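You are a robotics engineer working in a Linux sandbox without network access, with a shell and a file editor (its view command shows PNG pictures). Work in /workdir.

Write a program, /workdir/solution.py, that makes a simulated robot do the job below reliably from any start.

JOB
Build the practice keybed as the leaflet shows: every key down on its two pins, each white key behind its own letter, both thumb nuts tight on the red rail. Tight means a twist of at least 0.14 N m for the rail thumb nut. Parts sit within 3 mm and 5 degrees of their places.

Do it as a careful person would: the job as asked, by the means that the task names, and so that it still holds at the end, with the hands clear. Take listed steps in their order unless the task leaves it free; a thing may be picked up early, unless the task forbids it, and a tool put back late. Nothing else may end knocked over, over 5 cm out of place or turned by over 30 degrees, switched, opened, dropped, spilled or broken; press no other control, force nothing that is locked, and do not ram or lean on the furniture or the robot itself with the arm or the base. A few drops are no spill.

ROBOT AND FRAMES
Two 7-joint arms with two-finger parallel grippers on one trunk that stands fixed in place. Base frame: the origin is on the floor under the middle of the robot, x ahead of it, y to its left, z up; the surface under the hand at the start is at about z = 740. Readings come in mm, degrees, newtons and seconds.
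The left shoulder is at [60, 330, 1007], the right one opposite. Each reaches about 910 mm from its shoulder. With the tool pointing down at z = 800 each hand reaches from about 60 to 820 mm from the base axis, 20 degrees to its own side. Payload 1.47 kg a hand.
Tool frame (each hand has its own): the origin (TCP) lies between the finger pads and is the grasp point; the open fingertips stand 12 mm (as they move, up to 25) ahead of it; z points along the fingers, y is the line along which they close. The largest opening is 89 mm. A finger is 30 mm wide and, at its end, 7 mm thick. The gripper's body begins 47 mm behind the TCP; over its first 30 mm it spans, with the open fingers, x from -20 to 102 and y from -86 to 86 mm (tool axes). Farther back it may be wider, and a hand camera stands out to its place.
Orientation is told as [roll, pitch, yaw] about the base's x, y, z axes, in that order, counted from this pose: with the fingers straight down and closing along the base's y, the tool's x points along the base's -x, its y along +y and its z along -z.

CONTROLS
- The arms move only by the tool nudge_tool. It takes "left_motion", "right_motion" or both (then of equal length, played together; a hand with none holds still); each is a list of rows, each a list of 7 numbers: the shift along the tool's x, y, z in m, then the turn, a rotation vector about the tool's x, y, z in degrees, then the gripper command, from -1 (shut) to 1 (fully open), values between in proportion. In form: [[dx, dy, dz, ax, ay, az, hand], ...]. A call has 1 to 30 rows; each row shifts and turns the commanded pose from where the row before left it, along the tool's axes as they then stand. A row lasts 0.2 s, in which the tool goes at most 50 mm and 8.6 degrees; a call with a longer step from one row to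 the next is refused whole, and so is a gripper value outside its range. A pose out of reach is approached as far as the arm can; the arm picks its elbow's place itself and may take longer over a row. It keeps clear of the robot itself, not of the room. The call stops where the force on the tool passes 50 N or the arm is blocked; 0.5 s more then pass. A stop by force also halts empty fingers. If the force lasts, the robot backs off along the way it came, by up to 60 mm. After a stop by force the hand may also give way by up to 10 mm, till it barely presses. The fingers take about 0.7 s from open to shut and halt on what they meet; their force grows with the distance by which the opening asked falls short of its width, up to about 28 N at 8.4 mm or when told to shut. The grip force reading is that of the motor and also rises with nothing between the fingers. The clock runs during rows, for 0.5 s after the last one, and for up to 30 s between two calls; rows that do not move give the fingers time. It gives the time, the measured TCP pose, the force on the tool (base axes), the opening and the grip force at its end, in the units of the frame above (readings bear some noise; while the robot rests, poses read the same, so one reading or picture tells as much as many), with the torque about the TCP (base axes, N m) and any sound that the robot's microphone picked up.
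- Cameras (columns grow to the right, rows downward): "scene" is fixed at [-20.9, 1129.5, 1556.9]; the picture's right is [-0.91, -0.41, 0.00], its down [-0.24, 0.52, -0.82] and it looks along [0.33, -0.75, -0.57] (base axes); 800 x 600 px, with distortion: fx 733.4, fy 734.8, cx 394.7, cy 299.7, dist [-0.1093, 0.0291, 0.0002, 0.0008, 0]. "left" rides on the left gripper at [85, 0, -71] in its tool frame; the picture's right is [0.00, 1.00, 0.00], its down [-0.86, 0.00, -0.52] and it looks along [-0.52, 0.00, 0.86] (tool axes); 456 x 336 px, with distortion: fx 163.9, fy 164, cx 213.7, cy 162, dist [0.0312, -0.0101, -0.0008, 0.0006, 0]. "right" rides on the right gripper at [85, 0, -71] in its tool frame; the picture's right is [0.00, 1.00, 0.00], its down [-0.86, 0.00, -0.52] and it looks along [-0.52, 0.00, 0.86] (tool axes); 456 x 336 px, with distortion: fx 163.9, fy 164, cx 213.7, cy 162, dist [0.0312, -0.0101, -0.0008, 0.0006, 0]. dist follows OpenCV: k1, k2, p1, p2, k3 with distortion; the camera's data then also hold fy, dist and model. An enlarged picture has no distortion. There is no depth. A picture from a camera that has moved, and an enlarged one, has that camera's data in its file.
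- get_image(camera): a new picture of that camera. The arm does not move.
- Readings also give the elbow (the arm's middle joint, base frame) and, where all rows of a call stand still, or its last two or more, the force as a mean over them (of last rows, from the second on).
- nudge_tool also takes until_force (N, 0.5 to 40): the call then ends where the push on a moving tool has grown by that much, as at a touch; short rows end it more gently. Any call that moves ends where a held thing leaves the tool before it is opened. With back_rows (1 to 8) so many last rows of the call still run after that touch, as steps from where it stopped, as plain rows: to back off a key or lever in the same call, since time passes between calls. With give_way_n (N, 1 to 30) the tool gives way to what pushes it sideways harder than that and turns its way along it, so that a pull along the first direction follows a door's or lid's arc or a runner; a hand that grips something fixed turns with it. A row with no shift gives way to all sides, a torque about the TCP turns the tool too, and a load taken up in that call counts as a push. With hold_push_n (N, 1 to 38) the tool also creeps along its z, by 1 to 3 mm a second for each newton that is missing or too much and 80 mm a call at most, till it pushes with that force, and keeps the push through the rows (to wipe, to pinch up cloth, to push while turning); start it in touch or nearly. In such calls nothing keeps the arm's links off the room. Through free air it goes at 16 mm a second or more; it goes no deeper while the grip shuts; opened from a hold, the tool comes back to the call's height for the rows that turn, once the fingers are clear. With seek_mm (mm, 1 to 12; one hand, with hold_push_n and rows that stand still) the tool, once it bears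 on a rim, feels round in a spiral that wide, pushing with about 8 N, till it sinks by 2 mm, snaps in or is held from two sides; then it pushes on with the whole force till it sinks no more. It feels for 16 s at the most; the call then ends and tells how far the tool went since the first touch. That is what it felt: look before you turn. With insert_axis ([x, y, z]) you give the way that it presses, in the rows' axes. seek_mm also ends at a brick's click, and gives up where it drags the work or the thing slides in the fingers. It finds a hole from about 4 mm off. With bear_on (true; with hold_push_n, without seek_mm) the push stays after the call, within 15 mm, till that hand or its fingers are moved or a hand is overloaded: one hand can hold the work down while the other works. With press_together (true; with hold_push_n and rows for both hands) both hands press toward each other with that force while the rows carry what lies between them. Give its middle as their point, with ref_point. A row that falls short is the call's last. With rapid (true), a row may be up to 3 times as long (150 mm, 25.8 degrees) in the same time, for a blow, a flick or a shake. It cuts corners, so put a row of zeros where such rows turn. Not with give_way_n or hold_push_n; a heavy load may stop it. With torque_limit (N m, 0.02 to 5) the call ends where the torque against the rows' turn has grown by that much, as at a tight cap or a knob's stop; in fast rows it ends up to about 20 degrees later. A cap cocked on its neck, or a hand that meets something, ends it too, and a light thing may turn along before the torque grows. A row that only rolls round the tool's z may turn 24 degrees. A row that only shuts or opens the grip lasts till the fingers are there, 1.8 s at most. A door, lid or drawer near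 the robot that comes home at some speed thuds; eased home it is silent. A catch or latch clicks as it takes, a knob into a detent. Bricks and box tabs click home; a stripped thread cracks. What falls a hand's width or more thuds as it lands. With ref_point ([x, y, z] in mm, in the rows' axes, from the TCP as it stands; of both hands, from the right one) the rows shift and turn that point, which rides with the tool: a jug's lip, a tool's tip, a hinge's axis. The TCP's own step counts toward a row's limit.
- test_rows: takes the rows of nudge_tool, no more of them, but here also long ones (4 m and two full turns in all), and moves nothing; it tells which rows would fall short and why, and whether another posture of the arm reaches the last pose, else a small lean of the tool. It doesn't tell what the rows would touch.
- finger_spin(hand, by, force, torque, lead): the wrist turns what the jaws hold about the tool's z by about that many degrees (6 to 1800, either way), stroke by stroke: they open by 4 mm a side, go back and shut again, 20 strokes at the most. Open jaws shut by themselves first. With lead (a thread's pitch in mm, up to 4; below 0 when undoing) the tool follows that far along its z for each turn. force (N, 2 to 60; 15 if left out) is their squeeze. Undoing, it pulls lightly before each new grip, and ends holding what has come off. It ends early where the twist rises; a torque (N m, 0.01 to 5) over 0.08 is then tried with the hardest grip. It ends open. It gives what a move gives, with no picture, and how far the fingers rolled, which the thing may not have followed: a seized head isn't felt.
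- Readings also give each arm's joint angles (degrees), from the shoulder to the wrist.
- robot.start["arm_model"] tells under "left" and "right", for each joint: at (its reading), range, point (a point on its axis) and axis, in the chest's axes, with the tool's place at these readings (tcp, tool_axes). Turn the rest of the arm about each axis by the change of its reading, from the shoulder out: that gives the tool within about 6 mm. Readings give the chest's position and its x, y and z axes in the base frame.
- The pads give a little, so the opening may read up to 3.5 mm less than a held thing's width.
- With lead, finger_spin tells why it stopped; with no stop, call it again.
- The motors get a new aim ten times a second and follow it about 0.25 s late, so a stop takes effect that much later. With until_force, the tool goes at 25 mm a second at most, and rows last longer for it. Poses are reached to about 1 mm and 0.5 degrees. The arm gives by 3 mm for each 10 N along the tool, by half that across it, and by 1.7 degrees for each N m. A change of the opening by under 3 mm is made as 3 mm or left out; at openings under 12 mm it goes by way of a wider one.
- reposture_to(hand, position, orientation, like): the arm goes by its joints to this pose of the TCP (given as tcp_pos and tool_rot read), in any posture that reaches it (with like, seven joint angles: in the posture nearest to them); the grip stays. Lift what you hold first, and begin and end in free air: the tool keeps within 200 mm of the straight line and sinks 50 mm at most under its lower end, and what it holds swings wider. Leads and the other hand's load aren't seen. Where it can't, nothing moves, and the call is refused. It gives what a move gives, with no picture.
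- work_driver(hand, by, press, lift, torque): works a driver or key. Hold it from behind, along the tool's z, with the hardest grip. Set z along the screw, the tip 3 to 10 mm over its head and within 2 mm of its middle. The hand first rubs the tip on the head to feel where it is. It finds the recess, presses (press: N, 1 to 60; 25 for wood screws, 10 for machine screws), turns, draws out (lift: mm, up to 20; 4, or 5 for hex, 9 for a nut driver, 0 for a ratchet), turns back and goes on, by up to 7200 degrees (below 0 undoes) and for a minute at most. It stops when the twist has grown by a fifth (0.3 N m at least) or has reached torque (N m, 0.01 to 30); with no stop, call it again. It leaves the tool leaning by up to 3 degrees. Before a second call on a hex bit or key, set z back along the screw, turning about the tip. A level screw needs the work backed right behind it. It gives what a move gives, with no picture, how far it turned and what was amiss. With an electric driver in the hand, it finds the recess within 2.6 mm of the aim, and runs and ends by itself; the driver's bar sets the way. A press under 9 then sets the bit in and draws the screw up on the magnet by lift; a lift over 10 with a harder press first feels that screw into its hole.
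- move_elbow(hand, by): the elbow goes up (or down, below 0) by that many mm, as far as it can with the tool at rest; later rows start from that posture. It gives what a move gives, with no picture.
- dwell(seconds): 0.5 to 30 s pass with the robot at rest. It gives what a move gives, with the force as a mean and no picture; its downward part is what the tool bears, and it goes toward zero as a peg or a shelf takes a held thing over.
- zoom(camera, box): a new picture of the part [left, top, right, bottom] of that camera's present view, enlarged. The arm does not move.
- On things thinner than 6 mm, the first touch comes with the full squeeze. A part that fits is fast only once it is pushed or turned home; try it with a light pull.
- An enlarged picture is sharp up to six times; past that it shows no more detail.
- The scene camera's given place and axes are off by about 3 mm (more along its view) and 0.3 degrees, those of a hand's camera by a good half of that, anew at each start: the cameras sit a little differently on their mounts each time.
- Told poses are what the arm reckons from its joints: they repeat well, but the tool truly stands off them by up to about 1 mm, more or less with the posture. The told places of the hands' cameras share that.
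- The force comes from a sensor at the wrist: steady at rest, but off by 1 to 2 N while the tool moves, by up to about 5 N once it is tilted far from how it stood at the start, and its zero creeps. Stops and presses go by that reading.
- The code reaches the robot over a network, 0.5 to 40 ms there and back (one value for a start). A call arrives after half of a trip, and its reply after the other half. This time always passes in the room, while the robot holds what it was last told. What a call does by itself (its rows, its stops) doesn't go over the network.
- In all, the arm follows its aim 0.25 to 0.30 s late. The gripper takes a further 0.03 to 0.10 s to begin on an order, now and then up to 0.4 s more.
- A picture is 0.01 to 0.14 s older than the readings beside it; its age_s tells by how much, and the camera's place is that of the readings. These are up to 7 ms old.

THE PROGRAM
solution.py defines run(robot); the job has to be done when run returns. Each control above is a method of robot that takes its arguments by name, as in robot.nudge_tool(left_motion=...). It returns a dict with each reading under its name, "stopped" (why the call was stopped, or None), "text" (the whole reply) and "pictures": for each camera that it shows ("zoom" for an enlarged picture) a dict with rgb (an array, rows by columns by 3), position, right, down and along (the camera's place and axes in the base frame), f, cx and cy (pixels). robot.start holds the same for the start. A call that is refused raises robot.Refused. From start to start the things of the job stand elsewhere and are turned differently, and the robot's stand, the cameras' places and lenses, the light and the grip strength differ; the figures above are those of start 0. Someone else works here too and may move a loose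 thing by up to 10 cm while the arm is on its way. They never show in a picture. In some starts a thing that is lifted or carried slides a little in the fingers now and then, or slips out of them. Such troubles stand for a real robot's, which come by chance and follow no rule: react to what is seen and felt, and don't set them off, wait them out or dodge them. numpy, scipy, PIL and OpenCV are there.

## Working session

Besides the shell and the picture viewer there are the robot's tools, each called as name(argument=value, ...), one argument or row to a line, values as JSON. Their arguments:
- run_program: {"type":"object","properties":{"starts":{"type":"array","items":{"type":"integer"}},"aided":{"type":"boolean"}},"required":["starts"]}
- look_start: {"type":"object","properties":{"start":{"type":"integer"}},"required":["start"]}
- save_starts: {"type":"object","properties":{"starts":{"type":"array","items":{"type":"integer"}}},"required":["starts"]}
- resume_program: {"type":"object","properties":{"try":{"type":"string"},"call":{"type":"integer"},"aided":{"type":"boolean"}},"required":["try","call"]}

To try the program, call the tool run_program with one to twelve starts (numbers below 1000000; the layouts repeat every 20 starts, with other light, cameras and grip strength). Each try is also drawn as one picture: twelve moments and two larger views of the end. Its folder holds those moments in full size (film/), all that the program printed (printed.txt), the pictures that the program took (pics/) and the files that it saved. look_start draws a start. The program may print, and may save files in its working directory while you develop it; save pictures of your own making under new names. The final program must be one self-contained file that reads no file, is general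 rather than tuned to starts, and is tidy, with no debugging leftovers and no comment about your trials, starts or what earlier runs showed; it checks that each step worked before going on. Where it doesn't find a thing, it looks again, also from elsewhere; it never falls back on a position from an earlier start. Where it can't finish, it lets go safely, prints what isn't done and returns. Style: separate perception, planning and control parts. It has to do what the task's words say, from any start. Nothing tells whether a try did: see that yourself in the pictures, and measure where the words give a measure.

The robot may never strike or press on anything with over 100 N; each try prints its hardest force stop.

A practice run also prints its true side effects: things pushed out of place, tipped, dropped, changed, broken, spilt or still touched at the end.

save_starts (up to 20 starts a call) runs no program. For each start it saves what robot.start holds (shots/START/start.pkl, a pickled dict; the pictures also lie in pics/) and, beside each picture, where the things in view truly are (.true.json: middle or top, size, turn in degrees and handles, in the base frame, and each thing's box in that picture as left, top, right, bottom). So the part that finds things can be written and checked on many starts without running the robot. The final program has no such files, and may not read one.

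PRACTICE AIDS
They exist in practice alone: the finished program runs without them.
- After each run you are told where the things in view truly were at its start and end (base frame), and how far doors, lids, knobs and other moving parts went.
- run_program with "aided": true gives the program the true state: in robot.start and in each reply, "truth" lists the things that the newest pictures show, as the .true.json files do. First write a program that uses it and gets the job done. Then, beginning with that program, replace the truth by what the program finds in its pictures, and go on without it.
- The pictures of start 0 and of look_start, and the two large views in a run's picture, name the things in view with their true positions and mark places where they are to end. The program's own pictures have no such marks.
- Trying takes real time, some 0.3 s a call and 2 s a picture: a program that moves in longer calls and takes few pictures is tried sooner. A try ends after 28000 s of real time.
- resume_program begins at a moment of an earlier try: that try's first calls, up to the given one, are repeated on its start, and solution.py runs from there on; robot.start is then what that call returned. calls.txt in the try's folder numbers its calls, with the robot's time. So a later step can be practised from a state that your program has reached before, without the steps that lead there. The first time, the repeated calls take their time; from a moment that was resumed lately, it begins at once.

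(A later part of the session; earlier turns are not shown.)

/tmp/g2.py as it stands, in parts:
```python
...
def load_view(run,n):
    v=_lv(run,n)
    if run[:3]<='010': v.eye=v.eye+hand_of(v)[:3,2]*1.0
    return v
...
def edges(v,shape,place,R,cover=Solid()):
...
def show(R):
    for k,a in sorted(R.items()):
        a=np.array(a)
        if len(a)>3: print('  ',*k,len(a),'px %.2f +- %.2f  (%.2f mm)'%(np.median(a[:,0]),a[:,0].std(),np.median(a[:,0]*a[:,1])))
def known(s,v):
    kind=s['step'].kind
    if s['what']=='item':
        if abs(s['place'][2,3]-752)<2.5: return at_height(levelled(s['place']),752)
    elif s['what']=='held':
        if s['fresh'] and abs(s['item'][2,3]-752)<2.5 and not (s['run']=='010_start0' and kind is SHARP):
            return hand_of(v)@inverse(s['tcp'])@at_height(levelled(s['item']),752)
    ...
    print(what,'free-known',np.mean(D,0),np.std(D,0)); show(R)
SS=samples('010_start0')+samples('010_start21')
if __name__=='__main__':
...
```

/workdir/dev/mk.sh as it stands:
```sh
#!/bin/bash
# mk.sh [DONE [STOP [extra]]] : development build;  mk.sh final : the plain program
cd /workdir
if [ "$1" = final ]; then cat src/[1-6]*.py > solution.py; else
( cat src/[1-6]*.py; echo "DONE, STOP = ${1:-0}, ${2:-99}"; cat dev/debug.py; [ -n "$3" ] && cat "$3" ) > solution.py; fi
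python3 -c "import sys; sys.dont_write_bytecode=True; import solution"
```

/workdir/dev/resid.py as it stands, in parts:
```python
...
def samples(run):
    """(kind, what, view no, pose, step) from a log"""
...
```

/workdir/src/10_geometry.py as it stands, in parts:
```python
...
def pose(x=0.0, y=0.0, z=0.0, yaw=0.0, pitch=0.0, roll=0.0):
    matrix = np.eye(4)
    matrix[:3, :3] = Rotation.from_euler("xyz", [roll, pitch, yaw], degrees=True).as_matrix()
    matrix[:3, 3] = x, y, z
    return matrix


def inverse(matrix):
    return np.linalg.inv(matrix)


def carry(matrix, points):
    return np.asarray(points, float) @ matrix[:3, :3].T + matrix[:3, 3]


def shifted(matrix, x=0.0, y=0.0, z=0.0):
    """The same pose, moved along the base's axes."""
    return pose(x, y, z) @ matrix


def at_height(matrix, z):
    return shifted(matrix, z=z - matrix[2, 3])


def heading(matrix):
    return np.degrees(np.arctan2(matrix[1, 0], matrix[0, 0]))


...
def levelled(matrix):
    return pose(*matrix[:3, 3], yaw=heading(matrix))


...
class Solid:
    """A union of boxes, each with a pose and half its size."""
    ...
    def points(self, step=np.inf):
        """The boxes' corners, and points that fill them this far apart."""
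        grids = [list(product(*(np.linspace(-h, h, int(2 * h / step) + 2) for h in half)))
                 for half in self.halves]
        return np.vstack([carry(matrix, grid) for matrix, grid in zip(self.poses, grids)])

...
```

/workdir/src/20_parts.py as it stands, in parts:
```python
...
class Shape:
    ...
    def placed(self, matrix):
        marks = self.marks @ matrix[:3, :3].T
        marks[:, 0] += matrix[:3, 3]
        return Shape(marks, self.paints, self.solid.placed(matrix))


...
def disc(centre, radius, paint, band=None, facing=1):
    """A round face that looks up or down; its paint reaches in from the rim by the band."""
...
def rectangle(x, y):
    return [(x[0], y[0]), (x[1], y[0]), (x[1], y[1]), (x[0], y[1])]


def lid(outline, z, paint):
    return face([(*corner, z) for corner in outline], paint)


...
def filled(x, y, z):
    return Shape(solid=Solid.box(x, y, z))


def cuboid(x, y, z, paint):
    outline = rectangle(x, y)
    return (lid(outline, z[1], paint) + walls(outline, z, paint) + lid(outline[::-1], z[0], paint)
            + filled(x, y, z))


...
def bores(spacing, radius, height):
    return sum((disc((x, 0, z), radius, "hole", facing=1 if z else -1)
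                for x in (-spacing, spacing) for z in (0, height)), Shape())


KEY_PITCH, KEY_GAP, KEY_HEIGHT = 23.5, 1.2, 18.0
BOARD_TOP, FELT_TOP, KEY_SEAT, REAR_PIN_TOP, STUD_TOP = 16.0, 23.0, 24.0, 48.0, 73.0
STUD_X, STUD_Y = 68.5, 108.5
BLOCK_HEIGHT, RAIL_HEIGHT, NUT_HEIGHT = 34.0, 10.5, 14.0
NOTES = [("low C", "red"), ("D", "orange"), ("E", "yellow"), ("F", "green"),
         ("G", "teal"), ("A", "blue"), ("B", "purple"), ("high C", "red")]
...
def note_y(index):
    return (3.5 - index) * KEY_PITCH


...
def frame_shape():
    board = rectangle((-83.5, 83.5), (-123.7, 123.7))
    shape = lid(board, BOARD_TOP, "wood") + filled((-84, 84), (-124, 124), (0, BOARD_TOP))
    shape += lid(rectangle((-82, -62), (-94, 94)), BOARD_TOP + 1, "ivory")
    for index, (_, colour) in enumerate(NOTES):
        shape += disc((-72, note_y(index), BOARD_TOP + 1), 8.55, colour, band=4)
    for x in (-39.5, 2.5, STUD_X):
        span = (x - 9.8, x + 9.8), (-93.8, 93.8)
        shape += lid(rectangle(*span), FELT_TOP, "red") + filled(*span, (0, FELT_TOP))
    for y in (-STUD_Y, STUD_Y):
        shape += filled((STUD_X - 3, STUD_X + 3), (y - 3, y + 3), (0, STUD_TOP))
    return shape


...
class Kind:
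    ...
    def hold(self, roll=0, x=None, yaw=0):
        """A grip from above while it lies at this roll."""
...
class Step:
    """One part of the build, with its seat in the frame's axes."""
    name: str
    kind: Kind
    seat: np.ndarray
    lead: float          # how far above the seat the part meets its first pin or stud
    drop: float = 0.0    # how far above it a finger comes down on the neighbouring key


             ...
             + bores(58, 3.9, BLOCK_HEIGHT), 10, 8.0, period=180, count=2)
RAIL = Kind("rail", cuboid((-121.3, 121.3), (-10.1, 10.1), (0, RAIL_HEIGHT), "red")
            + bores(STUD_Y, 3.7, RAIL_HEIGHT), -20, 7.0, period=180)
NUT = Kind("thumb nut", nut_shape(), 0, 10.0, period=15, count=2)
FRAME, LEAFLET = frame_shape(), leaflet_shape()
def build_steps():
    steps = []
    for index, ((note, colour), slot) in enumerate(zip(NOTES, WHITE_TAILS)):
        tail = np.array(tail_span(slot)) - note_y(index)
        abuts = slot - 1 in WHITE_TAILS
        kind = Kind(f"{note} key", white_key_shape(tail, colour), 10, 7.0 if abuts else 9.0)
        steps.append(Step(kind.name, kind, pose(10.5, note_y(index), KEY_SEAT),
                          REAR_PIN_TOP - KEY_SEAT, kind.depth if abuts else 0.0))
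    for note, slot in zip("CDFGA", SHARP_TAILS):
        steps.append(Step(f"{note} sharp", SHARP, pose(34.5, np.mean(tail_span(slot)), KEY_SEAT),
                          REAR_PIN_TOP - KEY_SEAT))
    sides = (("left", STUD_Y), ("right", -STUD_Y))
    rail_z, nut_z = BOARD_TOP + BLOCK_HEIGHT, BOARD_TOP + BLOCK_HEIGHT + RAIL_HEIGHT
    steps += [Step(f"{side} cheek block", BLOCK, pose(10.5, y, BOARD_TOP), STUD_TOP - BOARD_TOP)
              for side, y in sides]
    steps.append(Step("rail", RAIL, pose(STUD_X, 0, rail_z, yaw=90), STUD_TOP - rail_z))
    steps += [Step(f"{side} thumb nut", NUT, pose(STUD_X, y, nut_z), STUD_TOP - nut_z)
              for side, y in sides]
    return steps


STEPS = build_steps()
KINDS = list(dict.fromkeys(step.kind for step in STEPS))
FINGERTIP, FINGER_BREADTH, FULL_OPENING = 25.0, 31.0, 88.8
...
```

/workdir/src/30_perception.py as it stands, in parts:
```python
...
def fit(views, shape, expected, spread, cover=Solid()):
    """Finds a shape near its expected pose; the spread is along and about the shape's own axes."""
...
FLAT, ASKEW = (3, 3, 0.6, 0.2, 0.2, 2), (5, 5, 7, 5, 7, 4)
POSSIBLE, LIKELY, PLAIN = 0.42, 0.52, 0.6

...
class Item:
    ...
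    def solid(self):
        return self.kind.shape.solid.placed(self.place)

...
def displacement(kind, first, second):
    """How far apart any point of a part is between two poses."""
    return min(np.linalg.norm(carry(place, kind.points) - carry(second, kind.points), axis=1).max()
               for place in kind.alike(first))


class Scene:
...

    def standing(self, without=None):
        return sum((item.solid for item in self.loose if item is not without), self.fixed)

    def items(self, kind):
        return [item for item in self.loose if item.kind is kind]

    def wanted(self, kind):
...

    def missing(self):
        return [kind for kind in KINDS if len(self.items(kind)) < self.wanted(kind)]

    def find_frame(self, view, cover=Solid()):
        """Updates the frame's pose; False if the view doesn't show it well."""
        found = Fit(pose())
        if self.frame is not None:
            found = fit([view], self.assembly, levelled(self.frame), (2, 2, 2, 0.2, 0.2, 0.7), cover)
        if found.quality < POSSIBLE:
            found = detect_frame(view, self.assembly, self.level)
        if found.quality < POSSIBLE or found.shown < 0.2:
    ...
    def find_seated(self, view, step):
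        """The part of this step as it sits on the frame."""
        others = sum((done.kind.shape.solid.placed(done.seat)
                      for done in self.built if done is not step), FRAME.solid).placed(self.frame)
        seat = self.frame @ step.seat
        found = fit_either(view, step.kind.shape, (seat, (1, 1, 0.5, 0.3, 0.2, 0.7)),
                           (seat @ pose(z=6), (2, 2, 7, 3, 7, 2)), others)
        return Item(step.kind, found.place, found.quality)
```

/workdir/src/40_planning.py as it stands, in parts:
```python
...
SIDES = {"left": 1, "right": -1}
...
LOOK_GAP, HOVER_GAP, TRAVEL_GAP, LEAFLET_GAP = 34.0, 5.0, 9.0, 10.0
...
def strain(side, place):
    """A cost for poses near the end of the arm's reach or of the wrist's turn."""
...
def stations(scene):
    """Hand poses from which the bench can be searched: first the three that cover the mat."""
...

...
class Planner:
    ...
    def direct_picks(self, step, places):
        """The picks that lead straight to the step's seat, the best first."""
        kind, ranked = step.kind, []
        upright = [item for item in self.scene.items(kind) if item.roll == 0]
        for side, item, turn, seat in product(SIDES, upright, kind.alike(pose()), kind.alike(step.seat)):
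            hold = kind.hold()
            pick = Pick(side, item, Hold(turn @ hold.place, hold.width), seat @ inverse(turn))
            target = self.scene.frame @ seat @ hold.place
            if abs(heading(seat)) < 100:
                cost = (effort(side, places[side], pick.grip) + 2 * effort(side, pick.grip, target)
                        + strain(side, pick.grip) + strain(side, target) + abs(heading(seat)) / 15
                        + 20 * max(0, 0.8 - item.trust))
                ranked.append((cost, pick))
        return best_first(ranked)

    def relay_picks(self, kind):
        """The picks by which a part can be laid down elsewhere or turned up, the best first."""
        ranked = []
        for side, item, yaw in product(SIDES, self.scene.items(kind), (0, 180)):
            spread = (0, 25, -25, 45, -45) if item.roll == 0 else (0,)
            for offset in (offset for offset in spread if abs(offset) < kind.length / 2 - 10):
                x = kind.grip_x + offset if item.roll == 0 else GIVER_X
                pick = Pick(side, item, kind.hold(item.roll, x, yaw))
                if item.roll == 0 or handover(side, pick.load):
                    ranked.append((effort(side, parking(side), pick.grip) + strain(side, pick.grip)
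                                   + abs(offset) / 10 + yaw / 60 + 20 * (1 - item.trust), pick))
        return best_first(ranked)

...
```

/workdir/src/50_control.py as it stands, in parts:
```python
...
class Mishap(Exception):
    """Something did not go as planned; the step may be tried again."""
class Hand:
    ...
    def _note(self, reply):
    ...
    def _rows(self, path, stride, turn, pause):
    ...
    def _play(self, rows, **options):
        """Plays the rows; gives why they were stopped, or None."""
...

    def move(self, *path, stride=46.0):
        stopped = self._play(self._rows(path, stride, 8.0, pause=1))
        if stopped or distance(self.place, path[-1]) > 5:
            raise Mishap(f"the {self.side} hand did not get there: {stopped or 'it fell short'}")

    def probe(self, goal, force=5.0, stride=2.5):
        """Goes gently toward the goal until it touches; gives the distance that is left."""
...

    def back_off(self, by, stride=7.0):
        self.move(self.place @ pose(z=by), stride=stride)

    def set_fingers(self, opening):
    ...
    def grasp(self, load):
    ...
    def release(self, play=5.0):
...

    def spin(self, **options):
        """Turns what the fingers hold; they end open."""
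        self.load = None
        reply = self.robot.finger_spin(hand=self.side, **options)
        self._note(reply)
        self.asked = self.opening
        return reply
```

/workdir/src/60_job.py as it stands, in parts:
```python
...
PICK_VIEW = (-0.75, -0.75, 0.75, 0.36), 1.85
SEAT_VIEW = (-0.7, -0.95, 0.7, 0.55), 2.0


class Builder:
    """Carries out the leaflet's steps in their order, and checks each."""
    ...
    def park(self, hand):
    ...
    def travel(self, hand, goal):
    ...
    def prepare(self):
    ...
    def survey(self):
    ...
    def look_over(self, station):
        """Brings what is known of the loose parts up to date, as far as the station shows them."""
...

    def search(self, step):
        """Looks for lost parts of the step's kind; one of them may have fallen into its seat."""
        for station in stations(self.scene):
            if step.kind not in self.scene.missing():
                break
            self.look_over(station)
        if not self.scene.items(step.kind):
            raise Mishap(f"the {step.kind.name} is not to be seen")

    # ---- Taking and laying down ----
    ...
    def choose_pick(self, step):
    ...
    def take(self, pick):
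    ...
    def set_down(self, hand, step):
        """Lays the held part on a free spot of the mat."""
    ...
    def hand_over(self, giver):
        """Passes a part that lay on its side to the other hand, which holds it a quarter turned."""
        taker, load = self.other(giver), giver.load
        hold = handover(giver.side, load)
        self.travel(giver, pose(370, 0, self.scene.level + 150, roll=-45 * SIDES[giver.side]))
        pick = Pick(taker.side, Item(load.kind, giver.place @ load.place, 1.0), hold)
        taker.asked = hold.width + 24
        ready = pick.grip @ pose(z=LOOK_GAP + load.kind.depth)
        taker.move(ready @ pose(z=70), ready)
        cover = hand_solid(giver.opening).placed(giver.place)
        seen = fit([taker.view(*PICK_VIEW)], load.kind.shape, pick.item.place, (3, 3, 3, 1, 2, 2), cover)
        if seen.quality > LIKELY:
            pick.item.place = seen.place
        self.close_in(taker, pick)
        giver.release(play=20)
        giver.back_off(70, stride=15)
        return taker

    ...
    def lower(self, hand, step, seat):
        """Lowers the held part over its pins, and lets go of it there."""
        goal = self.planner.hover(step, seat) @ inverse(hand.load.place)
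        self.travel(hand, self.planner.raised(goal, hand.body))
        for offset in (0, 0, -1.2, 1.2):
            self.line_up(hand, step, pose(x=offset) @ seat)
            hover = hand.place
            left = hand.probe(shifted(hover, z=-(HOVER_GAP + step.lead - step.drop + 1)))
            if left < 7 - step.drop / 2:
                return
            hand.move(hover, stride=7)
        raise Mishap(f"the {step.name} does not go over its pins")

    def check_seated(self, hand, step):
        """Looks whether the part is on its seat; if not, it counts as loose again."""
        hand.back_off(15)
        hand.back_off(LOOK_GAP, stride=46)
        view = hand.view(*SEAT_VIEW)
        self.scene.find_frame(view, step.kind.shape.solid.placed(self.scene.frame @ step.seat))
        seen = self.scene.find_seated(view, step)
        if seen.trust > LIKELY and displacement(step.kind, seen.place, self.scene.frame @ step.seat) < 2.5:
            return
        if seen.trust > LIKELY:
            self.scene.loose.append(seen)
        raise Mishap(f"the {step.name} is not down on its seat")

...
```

```bash
cd /workdir && cat > /tmp/h2.py <<'E'
src=open('/tmp/g2.py').read().split("SS=samples")[0]; exec(src)
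def rail(L,W,H,S_=108.5,r=3.7): return cuboid((-L,L),(-W,W),(0,H),'red')+bores(S_,r,H)
fr=P('(514.7 77.6 751.9 | 0 0 0.4)')
def asm(n): return sum((s.kind.shape.placed(s.seat) for s in STEPS[:n]),FRAME)
# rail on the mat
for run,n,pl in(('012_start21',7,'(373.9 73.9 751.7 | 0 0 86.9)'),('011_start21',42,'(373.8 74.1 751.7 | 0 0 86.9)'),('012_start21',4,'(373.4 72.5 751.8 | 0 0 86.9)')):
    v=load_view(run,n)
    for L,W,H in((121.3,10.1,10.5),(121,10,10),(121,10,11),(121,10,12),(120.5,10,12),(120,10,12),(121,10,13)):
        f=fit([v],rail(L,W,H),P(pl),(2,2,.02,.02,.02,1)); print(run,n,L,W,H,S(f.place),round(f.quality,2))
    R=defaultdict(list); f=fit([v],rail(121,10,12),P(pl),(2,2,.02,.02,.02,1))
    for _ in range(4): edges(v,rail(121,10,12),f.place,R)
    show(R)
# rail on the frame, seen from the front and from the rear
for run,n in(('012_start21',10),('012_start21',13),('012_start21',15),('012_start21',16)):
    v=load_view(run,n); f=fit([v],asm(13),fr,(2,2,2,.2,.2,.7),asm(16).solid.placed(fr)); print(n,S(f.place),round(f.quality,2))
    for z,H in((50,10.5),(51,10),(51,11),(51,12),(52,11),(51,13)):
        g=fit([v],rail(121,10,H),f.place@pose(68.5,0,z,yaw=90),(1,1,.02,.02,.02,.3),asm(13).solid.placed(fr)+NUT.shape.solid.placed(f.place@STEPS[16].seat@pose(z=4))); print('   ',z,H,S(inverse(f.place)@g.place),round(g.quality,2))
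E
python3 /tmp/h2.py
```

```text
012_start21 7 121.3 10.1 10.5 (373.9 73.9 751.7 | 0.0 -0.0 86.9) 1.01
012_start21 7 121 10 10 (373.9 73.9 751.7 | -0.0 0.0 86.9) 1.01
012_start21 7 121 10 11 (373.9 73.9 751.7 | -0.0 0.0 86.9) 1.01
012_start21 7 121 10 12 (373.9 74.0 751.7 | 0.0 -0.0 86.9) 1.01
012_start21 7 120.5 10 12 (373.9 74.0 751.7 | 0.0 -0.0 86.9) 1.01
012_start21 7 120 10 12 (373.9 74.0 751.7 | 0.0 -0.0 86.9) 1.01
012_start21 7 121 10 13 (373.8 74.0 751.7 | 0.0 -0.0 87.0) 1.0
   hole * * 12.0 4 px -0.21 +- 0.00  (-0.09 mm)
   hole * Y 12.0 4 px 0.05 +- 0.00  (0.02 mm)
   hole -105.0 * 12.0 4 px -0.03 +- 0.00  (-0.01 mm)
   hole -112.0 * 12.0 4 px 0.47 +- 0.00  (0.20 mm)
   red * Y 12.0 4 px 0.14 +- 0.00  (0.07 mm)
011_start21 42 121.3 10.1 10.5 (373.8 74.1 751.7 | -0.0 -0.0 86.9) 0.97
011_start21 42 121 10 10 (373.8 74.1 751.7 | 0.0 0.0 86.9) 0.97
011_start21 42 121 10 11 (373.8 74.1 751.7 | -0.0 0.0 86.9) 0.97
011_start21 42 121 10 12 (373.8 74.1 751.7 | -0.0 -0.0 86.9) 0.99
011_start21 42 120.5 10 12 (373.8 74.1 751.7 | -0.0 -0.0 86.9) 0.99
011_start21 42 120 10 12 (373.8 74.1 751.7 | -0.0 -0.0 86.9) 0.99
011_start21 42 121 10 13 (373.8 74.2 751.7 | -0.0 -0.0 86.9) 0.99
   hole * * 12.0 4 px -0.14 +- 0.00  (-0.06 mm)
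   hole * Y 12.0 4 px -0.78 +- 0.00  (-0.33 mm)
   hole -105.0 * 12.0 4 px 0.07 +- 0.00  (0.03 mm)
   hole -112.0 * 12.0 4 px 0.51 +- 0.00  (0.22 mm)
   red * Y 12.0 4 px 0.14 +- 0.00  (0.07 mm)
012_start21 4 121.3 10.1 10.5 (373.4 72.4 751.8 | 0.0 0.0 86.9) 1.01
012_start21 4 121 10 10 (373.4 72.2 751.8 | -0.0 0.0 86.9) 0.92
012_start21 4 121 10 11 (373.4 72.4 751.8 | -0.0 0.0 86.9) 1.01
012_start21 4 121 10 12 (373.4 72.6 751.8 | 0.0 0.0 86.9) 1.01
012_start21 4 120.5 10 12 (373.3 72.2 751.8 | -0.0 0.0 86.9) 1.01
012_start21 4 120 10 12 (373.3 72.0 751.8 | -0.0 0.0 86.9) 0.97
012_start21 4 121 10 13 (373.4 72.6 751.8 | 0.0 -0.0 86.9) 1.01
   hole * * 12.0 4 px 0.49 +- 0.00  (0.52 mm)
   hole * Y 12.0 4 px 0.56 +- 0.00  (0.60 mm)
   hole -105.0 * 12.0 4 px 0.37 +- 0.00  (0.40 mm)
   hole -112.0 * 12.0 4 px 0.52 +- 0.00  (0.56 mm)
   hole 105.0 * 12.0 4 px 0.37 +- 0.00  (0.39 mm)
   hole 112.0 * 12.0 4 px 0.58 +- 0.00  (0.62 mm)
   red * Y 12.0 4 px -0.01 +- 0.00  (-0.01 mm)
   red -121.0 * 12.0 4 px -0.21 +- 0.00  (-0.23 mm)
   red 121.0 * 12.0 4 px -0.19 +- 0.00  (-0.21 mm)
10 (514.5 78.4 751.7 | -0.1 0.0 0.3) 0.81
    50 10.5 (68.9 -0.7 50.0 | 0.0 -0.0 90.2) 1.01
    51 10 (68.9 0.1 51.0 | 0.0 -0.0 90.2) 0.92
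    51 11 (68.9 0.2 51.0 | 0.0 -0.0 90.2) 0.92
    51 12 (68.9 -0.3 51.0 | 0.0 -0.0 90.2) 0.98
    52 11 (68.9 -0.3 52.0 | 0.0 -0.0 90.2) 0.98
    51 13 (68.9 -0.2 51.0 | 0.0 -0.0 90.2) 0.91
13 (514.5 77.3 751.9 | 0.0 0.0 0.3) 0.84
    50 10.5 (70.3 0.3 50.0 | 0.0 -0.0 90.0) 0.8
    51 10 (70.0 0.2 51.0 | 0.0 0.0 90.0) 0.77
    51 11 (69.2 0.1 51.0 | 0.0 0.0 90.0) 0.82
    51 12 (68.8 0.1 51.0 | 0.0 0.0 90.0) 0.83
    52 11 (68.5 0.0 52.0 | 0.0 0.0 90.1) 0.76
    51 13 (68.6 -0.0 51.0 | -0.0 0.0 90.1) 0.68
15 (514.4 78.6 751.9 | 0.0 -0.0 0.4) 0.74
    50 10.5 (66.7 0.0 50.0 | -0.0 -0.0 90.0) 0.75
    51 10 (67.0 -0.0 51.0 | -0.0 -0.0 90.1) 0.73
    51 11 (67.8 -0.1 51.0 | -0.0 -0.0 90.1) 0.86
    51 12 (68.2 -0.2 51.0 | 0.0 -0.0 90.1) 0.86
    52 11 (68.4 -0.3 52.0 | -0.0 -0.0 90.0) 0.88
    51 13 (69.0 -0.4 51.0 | -0.0 0.0 90.0) 0.78
16 (515.4 77.9 752.2 | 0.1 0.1 0.5) 0.82
    50 10.5 (70.2 0.2 50.0 | 0.0 -0.0 89.9) 0.74
    51 10 (69.8 0.1 51.0 | 0.0 -0.0 89.9) 0.72
    51 11 (69.0 0.0 51.0 | 0.0 -0.0 89.9) 0.73
    51 12 (68.5 -0.1 51.0 | 0.0 0.0 90.0) 0.74
    52 11 (68.2 -0.1 52.0 | 0.0 -0.0 89.9) 0.75
    51 13 (68.1 -0.1 51.0 | -0.0 0.0 90.0) 0.69
```

```bash
cd /workdir && python3 - <<'E'
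def sub(f,a,b,n=1):
    s=open(f).read(); assert s.count(a)>=1,(f,a); open(f,'w').write(s.replace(a,b) if n==0 else s.replace(a,b,n))
f='src/20_parts.py'
sub(f,'= 16.0, 23.0, 24.0, 48.0, 73.0','= 17.0, 23.0, 24.0, 48.0, 73.0')
sub(f,'= 34.0, 10.5, 14.0','= 34.0, 12.0, 14.0\nTHREAD_PITCH, THREAD_LENGTH = 1.0, 6.0')
sub(f,'(-121.3, 121.3), (-10.1, 10.1)','(-120.8, 120.8), (-10.0, 10.0)')
sub(f,'bores(STUD_Y, 3.7, RAIL_HEIGHT), -20, 7.0','bores(STUD_Y, 3.6, RAIL_HEIGHT), -20, 8.0')
sub(f,'''    drop: float = 0.0    # how far above it a finger comes down on the neighbouring key
''','''    drop: float = 0.0    # how far above it the lowering ends: on the next key, or on the thread
    slack: float = 6.5   # by how much the lowering may fall short with the part over all its pins
''')
sub(f,'''        steps.append(Step(kind.name, kind, pose(10.5, note_y(index), KEY_SEAT),
                          REAR_PIN_TOP - KEY_SEAT, kind.depth if abuts else 0.0))
''','''        steps.append(Step(kind.name, kind, pose(10.5, note_y(index), KEY_SEAT),
                          REAR_PIN_TOP - KEY_SEAT, *((kind.depth, 3.2) if abuts else ())))
''')
sub(f,'''pose(STUD_X, y, nut_z), STUD_TOP - nut_z)
              for side, y in sides]''','''pose(STUD_X, y, nut_z), STUD_TOP - nut_z,
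                   THREAD_LENGTH - 1, 4.0) for side, y in sides]''')
E
cat > /tmp/h3.py <<'E'
src=open('/tmp/g2.py').read().split("SS=samples")[0]; exec(src)
def fs(zb,zs,X,Y):
    shape = lid(rectangle((-X,X),(-Y,Y)), zb, "wood") + filled((-84, 84), (-124, 124), (0, zb))
    shape += lid(rectangle((-82, -62), (-94, 94)), zs, "ivory")
    for index, (_, colour) in enumerate(NOTES): shape += disc((-72, note_y(index), zs), 8.55, colour, band=4)
    for x in (-39.5, 2.5, STUD_X):
        span = (x - 9.8, x + 9.8), (-93.8, 93.8); shape += lid(rectangle(*span), FELT_TOP, "red") + filled(*span, (0, FELT_TOP))
    return shape
for a in((16,17,83.5,123.7),(17,17.3,83.3,123.4),(17,18,83.3,123.4),(16.5,17,83.3,123.5)):
    R=defaultdict(list); sh=fs(*a); print(a)
    for run,ns in(('010_start0',(4,8,9,12,13)),('010_start21',(4,10,11,14,15))):
        for n in ns:
            v=load_view(run,n); fr=[s for s in samples(run) if s['what']=='held'][0]['frame']
            cov=sum((s['step'].kind.shape.solid.placed(s['place']) for s in samples(run) if s['n']==n and s['what']=='held'),Solid())
            if n>11: cov+=STEPS[0].kind.shape.solid.placed(fr@STEPS[0].seat)
            f=fit([v],sh,at_height(levelled(fr),752),(2,2,2,.2,.2,.7),cov); edges(v,sh,f.place,R,cov); print('%.1f/%.1f/%.2f'%(f.place[0,3],f.place[2,3],f.quality),end=' ')
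    print(); show(R)
E
python3 /tmp/h3.py
```

```text
(16, 17, 83.5, 123.7)
413.5/752.5/0.89 414.1/752.6/0.97 414.3/752.6/0.96 413.8/752.3/0.96 413.9/752.2/0.96 514.4/751.6/0.61 515.2/752.2/0.98 515.1/752.2/0.98 515.3/751.7/0.97 515.2/751.6/0.97 
   disc -72 far 10 px 0.13 +- 0.11  (0.06 mm)
   disc -72 near 10 px 0.03 +- 0.14  (0.02 mm)
   disc -72 side 10 px 0.02 +- 0.09  (0.01 mm)
   ivory * Y 17.0 10 px -0.09 +- 0.08  (-0.05 mm)
   ivory -62.0 * 17.0 10 px -0.07 +- 0.09  (-0.05 mm)
   ivory -82.0 * 17.0 10 px -0.26 +- 0.25  (-0.13 mm)
   red -30.0 * 23.0 10 px 0.12 +- 0.12  (0.06 mm)
   red -49.0 * 23.0 10 px 0.01 +- 0.27  (0.01 mm)
   red -7.0 * 23.0 10 px 0.46 +- 0.10  (0.27 mm)
   red 12.0 * 23.0 10 px 0.05 +- 0.17  (0.05 mm)
   red 59.0 * 23.0 10 px -0.49 +- 0.43  (-0.42 mm)
   red 78.0 * 23.0 10 px -0.87 +- 0.50  (-0.68 mm)
   wood * Y 16.0 10 px 0.05 +- 0.11  (0.02 mm)
   wood -84.0 * 16.0 10 px 0.24 +- 0.13  (0.15 mm)
   wood 84.0 * 16.0 6 px -0.71 +- 0.25  (-0.52 mm)
(17, 17.3, 83.3, 123.4)
413.5/752.3/0.89 414.1/752.5/0.97 414.3/752.5/0.96 413.8/752.0/0.96 413.9/752.0/0.96 514.3/751.6/0.60 515.2/752.2/0.98 515.1/752.1/0.98 515.3/751.6/0.97 515.2/751.5/0.98 
   disc -72 far 10 px 0.12 +- 0.11  (0.06 mm)
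   disc -72 near 10 px 0.07 +- 0.17  (0.03 mm)
   disc -72 side 10 px 0.02 +- 0.10  (0.01 mm)
   ivory * Y 17.0 10 px -0.05 +- 0.08  (-0.03 mm)
   ivory -62.0 * 17.0 10 px -0.07 +- 0.11  (-0.04 mm)
   ivory -82.0 * 17.0 10 px -0.15 +- 0.29  (-0.08 mm)
   red -30.0 * 23.0 10 px 0.03 +- 0.11  (0.01 mm)
   red -49.0 * 23.0 10 px 0.05 +- 0.29  (0.03 mm)
   red -7.0 * 23.0 10 px 0.56 +- 0.09  (0.31 mm)
   red 12.0 * 23.0 10 px -0.01 +- 0.18  (-0.01 mm)
   red 59.0 * 23.0 10 px -0.35 +- 0.40  (-0.31 mm)
   red 78.0 * 23.0 10 px -1.01 +- 0.49  (-0.78 mm)
   wood * Y 17.0 10 px 0.07 +- 0.27  (0.04 mm)
   wood -83.0 * 17.0 10 px 0.01 +- 0.07  (0.00 mm)
   wood 83.0 * 17.0 6 px -0.16 +- 0.20  (-0.15 mm)
(17, 18, 83.3, 123.4)
413.5/752.3/0.89 414.2/752.2/0.96 414.4/752.2/0.96 413.9/751.7/0.96 413.9/751.8/0.96 514.2/751.6/0.60 515.2/751.8/0.99 515.2/751.8/0.99 515.3/751.3/0.97 515.3/751.3/0.98 
   disc -56 far 10 px 0.12 +- 0.15  (0.06 mm)
   disc -56 near 10 px 0.15 +- 0.17  (0.07 mm)
   disc -56 side 10 px 0.03 +- 0.10  (0.01 mm)
   ivory * Y 18.0 10 px 0.19 +- 0.14  (0.11 mm)
   ivory -62.0 * 18.0 10 px -0.03 +- 0.10  (-0.02 mm)
   ivory -82.0 * 18.0 10 px -0.07 +- 0.36  (-0.03 mm)
   red -30.0 * 23.0 10 px -0.06 +- 0.12  (-0.03 mm)
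   red -49.0 * 23.0 10 px 0.07 +- 0.29  (0.04 mm)
   red -7.0 * 23.0 10 px 0.72 +- 0.09  (0.39 mm)
   red 12.0 * 23.0 10 px -0.17 +- 0.19  (-0.09 mm)
   red 59.0 * 23.0 10 px -0.29 +- 0.31  (-0.29 mm)
   red 78.0 * 23.0 10 px -1.22 +- 0.47  (-0.83 mm)
   wood * Y 17.0 10 px 0.04 +- 0.19  (0.02 mm)
   wood -83.0 * 17.0 10 px -0.19 +- 0.15  (-0.09 mm)
   wood 83.0 * 17.0 6 px -0.39 +- 0.23  (-0.29 mm)
(16.5, 17, 83.3, 123.5)
413.5/752.5/0.89 414.1/752.7/0.97 414.3/752.6/0.96 413.8/752.3/0.96 413.9/752.2/0.96 514.3/751.7/0.61 515.1/752.3/0.98 515.1/752.3/0.97 515.3/751.7/0.97 515.2/751.6/0.98 
   disc -72 far 10 px 0.08 +- 0.11  (0.04 mm)
   disc -72 near 10 px 0.09 +- 0.18  (0.04 mm)
   disc -72 side 10 px 0.02 +- 0.09  (0.01 mm)
   ivory * Y 17.0 10 px -0.08 +- 0.06  (-0.05 mm)
   ivory -62.0 * 17.0 10 px -0.12 +- 0.12  (-0.06 mm)
   ivory -82.0 * 17.0 10 px -0.12 +- 0.29  (-0.06 mm)
   red -30.0 * 23.0 10 px 0.08 +- 0.11  (0.05 mm)
   red -49.0 * 23.0 10 px 0.05 +- 0.28  (0.03 mm)
   red -7.0 * 23.0 10 px 0.47 +- 0.10  (0.27 mm)
   red 12.0 * 23.0 10 px 0.06 +- 0.19  (0.05 mm)
   red 59.0 * 23.0 10 px -0.46 +- 0.45  (-0.40 mm)
   red 78.0 * 23.0 10 px -0.88 +- 0.52  (-0.72 mm)
   wood * Y 16.0 10 px 0.06 +- 0.19  (0.03 mm)
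   wood -83.0 * 16.0 10 px -0.04 +- 0.10  (-0.02 mm)
   wood 83.0 * 16.0 6 px -0.55 +- 0.28  (-0.40 mm)
```

```bash
cd /workdir && python3 - <<'E'
def sub(f,a,b,n=1):
    s=open(f).read(); assert s.count(a)>=1,(f,a); open(f,'w').write(s.replace(a,b) if n==0 else s.replace(a,b,n))
f='src/20_parts.py'
sub(f,'(-83.5, 83.5), (-123.7, 123.7)','(-83.3, 83.3), (-123.4, 123.4)')
sub(f,'BOARD_TOP + 1','BOARD_TOP + 0.4',0)
sub(f,'''    for x in (-39.5, 2.5, STUD_X):
        span = (x - 9.8, x + 9.8), (-93.8, 93.8)
''','''    for x, half in ((-39.5, 9.8), (2.6, 9.7), (STUD_X, 10.2)):
        span = (x - half, x + half), (-93.8, 93.8)
''')
f='src/30_perception.py'
sub(f,'POSSIBLE, LIKELY, PLAIN = 0.42, 0.52, 0.6','POSSIBLE, LIKELY, PLAIN, SURE = 0.42, 0.52, 0.6, 0.66')
sub(f,'''        return [kind for kind in KINDS if len(self.items(kind)) < self.wanted(kind)]
''','''        return [kind for kind in KINDS
                if sum(item.trust > SURE for item in self.items(kind)) < self.wanted(kind)]

    def next_items(self, kind):
        """The parts of that kind to choose from: first those that lie on top of something."""
        astray = [item for item in self.items(kind) if item.trust > PLAIN
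                  and carry(item.place, kind.points)[:, 2].max() > self.level + 44]
        return astray or self.items(kind)
''')
f='src/40_planning.py'
sub(f,'upright = [item for item in self.scene.items(kind)','upright = [item for item in self.scene.next_items(kind)')
sub(f,'product(SIDES, self.scene.items(kind), (0, 180))','product(SIDES, self.scene.next_items(kind), (0, 180))')
f='src/50_control.py'
s=open(f).read(); a=s.index('    def spin(')
s=s[:a]+'''    def spin(self, by, **options):
        """Turns a nut along its thread; gives how far, and whether the twist reached its limit."""
        self.load = None
        reply = self.robot.finger_spin(hand=self.side, by=by, lead=np.sign(by) * THREAD_PITCH, **options)
        self._note(reply)
        self.asked = self.opening
        return reply["fingers rolled"], "torque asked for" in (reply["stopped"] or "")
'''
open(f,'w').write(s)
f='src/60_job.py'
s=open(f).read(); a=s.index('    def check_seated(')
s=s[:a].replace('if left < 7 - step.drop / 2:','if left < step.slack:')+'''    def look_at_seat(self, hand, step):
        """The part on the step's seat as the hand sees it, or None if there is none."""
        view = hand.view(*SEAT_VIEW)
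        self.scene.find_frame(view, step.kind.shape.solid.placed(self.scene.seat(step)))
        seen = self.scene.find_seated(view, step)
        return seen if seen.trust > LIKELY else None

    def press(self, hand, item):
        """Presses gently on the middle of a part with the shut fingers."""
        start = hand.place
        top = levelled(item.place @ pose(z=item.kind.points[:, 2].max())) @ pose(z=FINGERTIP)
        top = top @ pose(yaw=heading(start) - heading(top))
        hand.asked = 0.0
        hand.move(at_height(top, start[2, 3]), shifted(top, z=8))
        hand.probe(shifted(top, z=-15))
        hand.move(at_height(top, start[2, 3]), start)

    def is_seated(self, hand, step):
        """Whether the part is down on its seat; if it is only near it, it counts as loose."""
        seen = self.look_at_seat(hand, step)
        if seen and step.kind is not NUT and SEATED < self.scene.miss(step, seen) < NEAR_SEAT:
            self.press(hand, seen)
            seen = self.look_at_seat(hand, step)
        if seen and self.scene.miss(step, seen) > SEATED:
            self.scene.loose.append(seen)
        return seen is not None and self.scene.miss(step, seen) <= SEATED

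    def withdraw(self, hand, step):
        hand.move(hand.place @ pose(z=12), hand.place @ pose(z=15 + LOOK_GAP), stride=(6, 46))
        if not self.is_seated(hand, step):
            raise Mishap(f"the {step.name} is not down on its seat")

    def fit_part(self, hand, step, seat):
        self.lower(hand, step, seat)
        hand.release()
        self.withdraw(hand, step)

    def screw_on(self, hand, step, seat):
        """Sets the nut on its stud and spins it down until it is tight."""
        self.lower(hand, step, seat)
        load, start, turns = hand.load, hand.place, 0.0
        for _ in range(3):
            rolled, tight = hand.spin(1800, torque=NUT_TORQUE)
            turns += rolled / 360
            if tight:
                break
            hand.move(at_height(hand.place, start[2, 3] - THREAD_LENGTH + 2))
        if tight and turns * THREAD_PITCH < THREAD_LENGTH / 2:
            hand.spin(-360 * (turns + 1))
            hand.grasp(load)
            raise Mishap(f"the {step.name} binds on its thread")
        self.withdraw(hand, step)
        if not tight:
            raise Mishap(f"the {step.name} does not tighten")

    def advance(self, step):
        """Takes a part of the step's kind, and fits it or lays it where it can be fitted from."""
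        self.search(step.kind)
        pick = self.choose_pick(step)
        hand = self.hands[pick.side]
        self.take(pick)
        if pick.seat is None:
            self.set_down(self.hand_over(hand) if pick.item.roll else hand, step)
        else:
            (self.screw_on if step.kind is NUT else self.fit_part)(hand, step, pick.seat)
            self.scene.built.append(step)

    # ---- Putting things right ----

    def recover(self, step):
        """Empties the hands after a mishap, and looks where it happened."""
        place = self.active.place
        for hand in self.hands.values():
            if hand.load:
                self.set_down(hand, step)
        self.look_over(pose(place[0, 3] - 30, place[1, 3], self.scene.level + 230))
        for item in self.scene.items(step.kind):
            if step.kind is not NUT and self.scene.miss(step, item) < NEAR_SEAT:
                self.scene.loose.remove(item)
                return self.revisit(step)

    def revisit(self, step):
        """Counts the step as done if its part has come to lie on its seat after all."""
        above = self.scene.seat(step) @ step.kind.hold().place @ pose(z=15 + LOOK_GAP)
        hand = self.hands[min(SIDES, key=lambda side: strain(side, above))]
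        self.travel(hand, above)
        if self.is_seated(hand, step):
            self.scene.built.append(step)

    def carry_out(self, step):
        troubled = False
        for _ in range(self.ATTEMPTS):
            try:
                if troubled:
                    self.recover(step)
                troubled = False
                if step not in self.scene.built:
                    self.advance(step)
            except Mishap as mishap:
                print(f"{step.name}: {mishap}")
                troubled = True
            if step in self.scene.built:
                return
        raise Mishap(f"the {step.name} could not be fitted")

    def build(self):
        self.prepare()
        self.survey()
        for step in STEPS[len(self.scene.built):]:
            self.carry_out(step)

    def let_go(self, hand):
        """Lays the held part on the mat or, failing that, on whatever is under it."""
        try:
            self.set_down(hand, STEPS[len(self.scene.built)])
        except Mishap:
            if hand.load:
                hand.probe(at_height(hand.place, self.scene.level))
                hand.release()

    def finish(self):
        """Leaves both hands empty and clear of the work."""
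        for hand in sorted(self.hands.values(), key=lambda hand: hand is not self.active):
            try:
                if hand.load:
                    self.let_go(hand)
                self.park(hand)
            except (Mishap, self.robot.Refused) as trouble:
                print(f"The {hand.side} hand is not parked: {trouble}")


def run(robot):
    builder = Builder(robot)
    try:
        builder.build()
    except (Mishap, robot.Refused) as trouble:
        print(f"Stopped: {trouble}")
    builder.finish()
    undone = [step.name for step in STEPS if step not in builder.scene.built]
    print("Not done: " + ", ".join(undone) if undone else "The keybed is built.")
'''
s=s.replace('''SEAT_VIEW = (-0.7, -0.95, 0.7, 0.55), 2.0
''','''SEAT_VIEW = (-0.7, -0.95, 0.7, 0.55), 2.0
SEATED, NEAR_SEAT = 2.5, 14.0
NUT_TORQUE = 0.22
''')
s=s.replace('''    def search(self, step):
        """Looks for lost parts of the step's kind; one of them may have fallen into its seat."""
        for station in stations(self.scene):
            if step.kind not in self.scene.missing():
                break
            self.look_over(station)
        if not self.scene.items(step.kind):
            raise Mishap(f"the {step.kind.name} is not to be seen")
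''','''    def search(self, kind):
        """Looks from one station after another while a part of that kind is missing."""
        for station in stations(self.scene):
            if kind not in self.scene.missing():
                break
            self.look_over(station)
        if not self.scene.items(kind):
            raise Mishap(f"the {kind.name} is not to be seen")
''')
s=s.replace('''        hand.move(hand.place @ pose(z=12), hand.place @ pose(z=15 + LOOK_GAP), stride=(6, 46))
''','''        hand.back_off(15 + LOOK_GAP)
''')
s=s.replace('giver.back_off(70, stride=15)','giver.back_off(70)')
open(f,'w').write(s)
f='src/30_perception.py'
sub(f,'''    def standing(self''','''    def seat(self, step):
        return self.frame @ step.seat

    def miss(self, step, item):
        """How far a part is from the step's seat."""
        return displacement(step.kind, item.place, self.seat(step))

    def standing(self''')
sub(f,"        seat = self.frame @ step.seat\n        found","        seat = self.seat(step)\n        found")
f='src/50_control.py'
sub(f,'''    def back_off(self, by, stride=7.0):
        self.move(self.place @ pose(z=by), stride=stride)
''','''    def back_off(self, by):
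        """Draws the hand back along the fingers, slowly at first."""
        self.move(*(self.place @ pose(z=z) for z in (3, 8, 16, by) if z <= by), pause=0)
''')
sub(f,'''    def move(self, *path, stride=46.0):
        stopped = self._play(self._rows(path, stride, 8.0, pause=1))
''','''    def move(self, *path, stride=46.0, pause=1):
        stopped = self._play(self._rows(path, stride, 8.0, pause))
''')
E
grep -n "back_off\|frame @ step.seat" src/*.py; dev/mk.sh
```

```text
src/30_perception.py:461:        return self.frame @ step.seat
src/40_planning.py:194:            onward = min(strain(other, grip) + strain(other, self.scene.frame @ step.seat)
src/40_planning.py:195:                         + effort(other, grip, self.scene.frame @ step.seat)
src/50_control.py:79:    def back_off(self, by):
src/60_job.py:137:        hand.back_off(20)
src/60_job.py:157:                    hand.back_off(20)
src/60_job.py:176:        giver.back_off(70)
src/60_job.py:241:        hand.back_off(15 + LOOK_GAP)
```

run_program(
  starts=[5,4],
  aided=true,
)

```text
start 5: the program ran to its end; ended at 981 s after 533 calls; force stops 0; side effects: none; picture: runs/014_start5/film.png
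truly, at the start (base frame, mm): key frame middle [485.0, 124.0, 788.0], turned -92.0 degrees; low c piano key middle [390.0, 358.0, 761.0], turned -96.0 degrees; d piano key middle [370.0, -214.0, 761.0], turned -91.0 degrees; e piano key middle [376.0, -46.0, 761.0], turned -95.0 degrees; f piano key middle [547.0, -108.0, 761.0], turned -88.0 degrees; g piano key middle [388.0, 302.0, 761.0], turned -92.0 degrees; a piano key middle [563.0, 352.0, 761.0], turned -96.0 degrees; b piano key middle [394.0, 470.0, 761.0], turned -91.0 degrees; high c piano key middle [372.0, -158.0, 761.0], turned -93.0 degrees; sharp piano key middle [561.0, 296.0, 766.0], turned -91.0 degrees; sharp piano key middle [392.0, 414.0, 766.0], turned -90.0 degrees; sharp piano key middle [565.0, 408.0, 766.0], turned -93.0 degrees; sharp piano key middle [374.0, -102.0, 766.0], turned -92.0 degrees; sharp piano key middle [521.0, -37.0, 766.0], turned 100.0 degrees; cheek block middle [653.0, 535.0, 759.0], turned 106.0 degrees; cheek block middle [543.0, -220.0, 769.0], turned -92.0 degrees
truly, at the end (base frame, mm): key frame middle [486.0, 124.0, 788.0], turned -91.0 degrees; low c piano key middle [499.0, 206.0, 785.0], turned -92.0 degrees; d piano key middle [499.0, 183.0, 785.0], turned -91.0 degrees; e piano key middle [497.0, 159.0, 785.0], turned -91.0 degrees; f piano key middle [497.0, 136.0, 785.0], turned -92.0 degrees; g piano key middle [496.0, 113.0, 785.0], turned -92.0 degrees; a piano key middle [496.0, 89.0, 785.0], turned -91.0 degrees; b piano key middle [495.0, 66.0, 785.0], turned -92.0 degrees; high c piano key middle [493.0, 42.0, 785.0], turned -92.0 degrees; sharp piano key middle [523.0, 196.0, 790.0], turned -92.0 degrees; sharp piano key middle [520.0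, 100.0, 790.0], turned -92.0 degrees; sharp piano key middle [522.0, 168.0, 790.0], turned -92.0 degrees; sharp piano key middle [521.0, 126.0, 790.0], turned -92.0 degrees; sharp piano key middle [519.0, 73.0, 790.0], turned -92.0 degrees; cheek block middle [494.0, 16.0, 786.0], turned -91.0 degrees; cheek block middle [500.0, 233.0, 786.0], turned -92.0 degrees
low C key: the low C key does not sit well in the fingers
low C key: the part slipped out of the fingers
F sharp: the sharp does not sit well in the fingers
The keybed is built.

start 4: the program ran to its end; ended at 413 s after 151 calls; force stops 0; side effects: none; picture: runs/014_start4/film.png
truly, at the start (base frame, mm): key frame middle [420.0, 173.0, 788.0], turned -91.0 degrees; low c piano key middle [319.0, 404.0, 761.0], turned -95.0 degrees; d piano key middle [313.0, -168.0, 761.0], turned -90.0 degrees; e piano key middle [315.0, 0.0, 761.0], turned -94.0 degrees; f piano key middle [487.0, -58.0, 761.0], turned -87.0 degrees; g piano key middle [319.0, 348.0, 761.0], turned -91.0 degrees; a piano key middle [492.0, 402.0, 761.0], turned -95.0 degrees; b piano key middle [296.0, 519.0, 761.0], turned 92.0 degrees; high c piano key middle [313.0, -112.0, 761.0], turned -92.0 degrees; sharp piano key middle [492.0, 346.0, 766.0], turned -90.0 degrees; sharp piano key middle [320.0, 460.0, 766.0], turned -89.0 degrees; sharp piano key middle [493.0, 458.0, 766.0], turned -92.0 degrees; sharp piano key middle [314.0, -56.0, 766.0], turned -91.0 degrees; sharp piano key middle [488.0, -2.0, 766.0], turned -90.0 degrees; cheek block middle [578.0, 555.0, 769.0], turned 122.0 degrees; cheek block middle [513.0, -179.0, 769.0], turned -98.0 degrees
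truly, at the end (base frame, mm): key frame middle [420.0, 173.0, 788.0], turned -91.0 degrees; low c piano key middle [431.0, 254.0, 785.0], turned -91.0 degrees; d piano key middle [313.0, -168.0, 761.0], turned -90.0 degrees; e piano key middle [315.0, 0.0, 761.0], turned -94.0 degrees; f piano key middle [487.0, -58.0, 761.0], turned -87.0 degrees; g piano key middle [319.0, 348.0, 761.0], turned -91.0 degrees; a piano key middle [492.0, 402.0, 761.0], turned -95.0 degrees; b piano key middle [296.0, 519.0, 761.0], turned 92.0 degrees; high c piano key middle [313.0, -112.0, 761.0], turned -92.0 degrees; sharp piano key middle [492.0, 346.0, 766.0], turned -90.0 degrees; sharp piano key middle [320.0, 460.0, 766.0], turned -89.0 degrees; sharp piano key middle [493.0, 458.0, 766.0], turned -92.0 degrees; sharp piano key middle [314.0, -56.0, 766.0], turned -91.0 degrees; sharp piano key middle [488.0, -2.0, 766.0], turned -90.0 degrees; cheek block middle [578.0, 555.0, 769.0], turned 122.0 degrees; cheek block middle [513.0, -179.0, 769.0], turned -98.0 degrees
D key: the fingers did not close on the D key
D key: the fingers did not close on the D key
D key: the fingers met something at the D key
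D key: the fingers met something at the D key
D key: the fingers met something at the D key
D key: the fingers met something at the D key
D key: the fingers met something at the D key
D key: the fingers met something at the D key
Stopped: the D key could not be fitted
Not done: D key, E key, F key, G key, A key, B key, high C key, C sharp, D sharp, F sharp, G sharp, A sharp, left cheek block, right cheek block, rail, left thumb nut, right thumb nut
```

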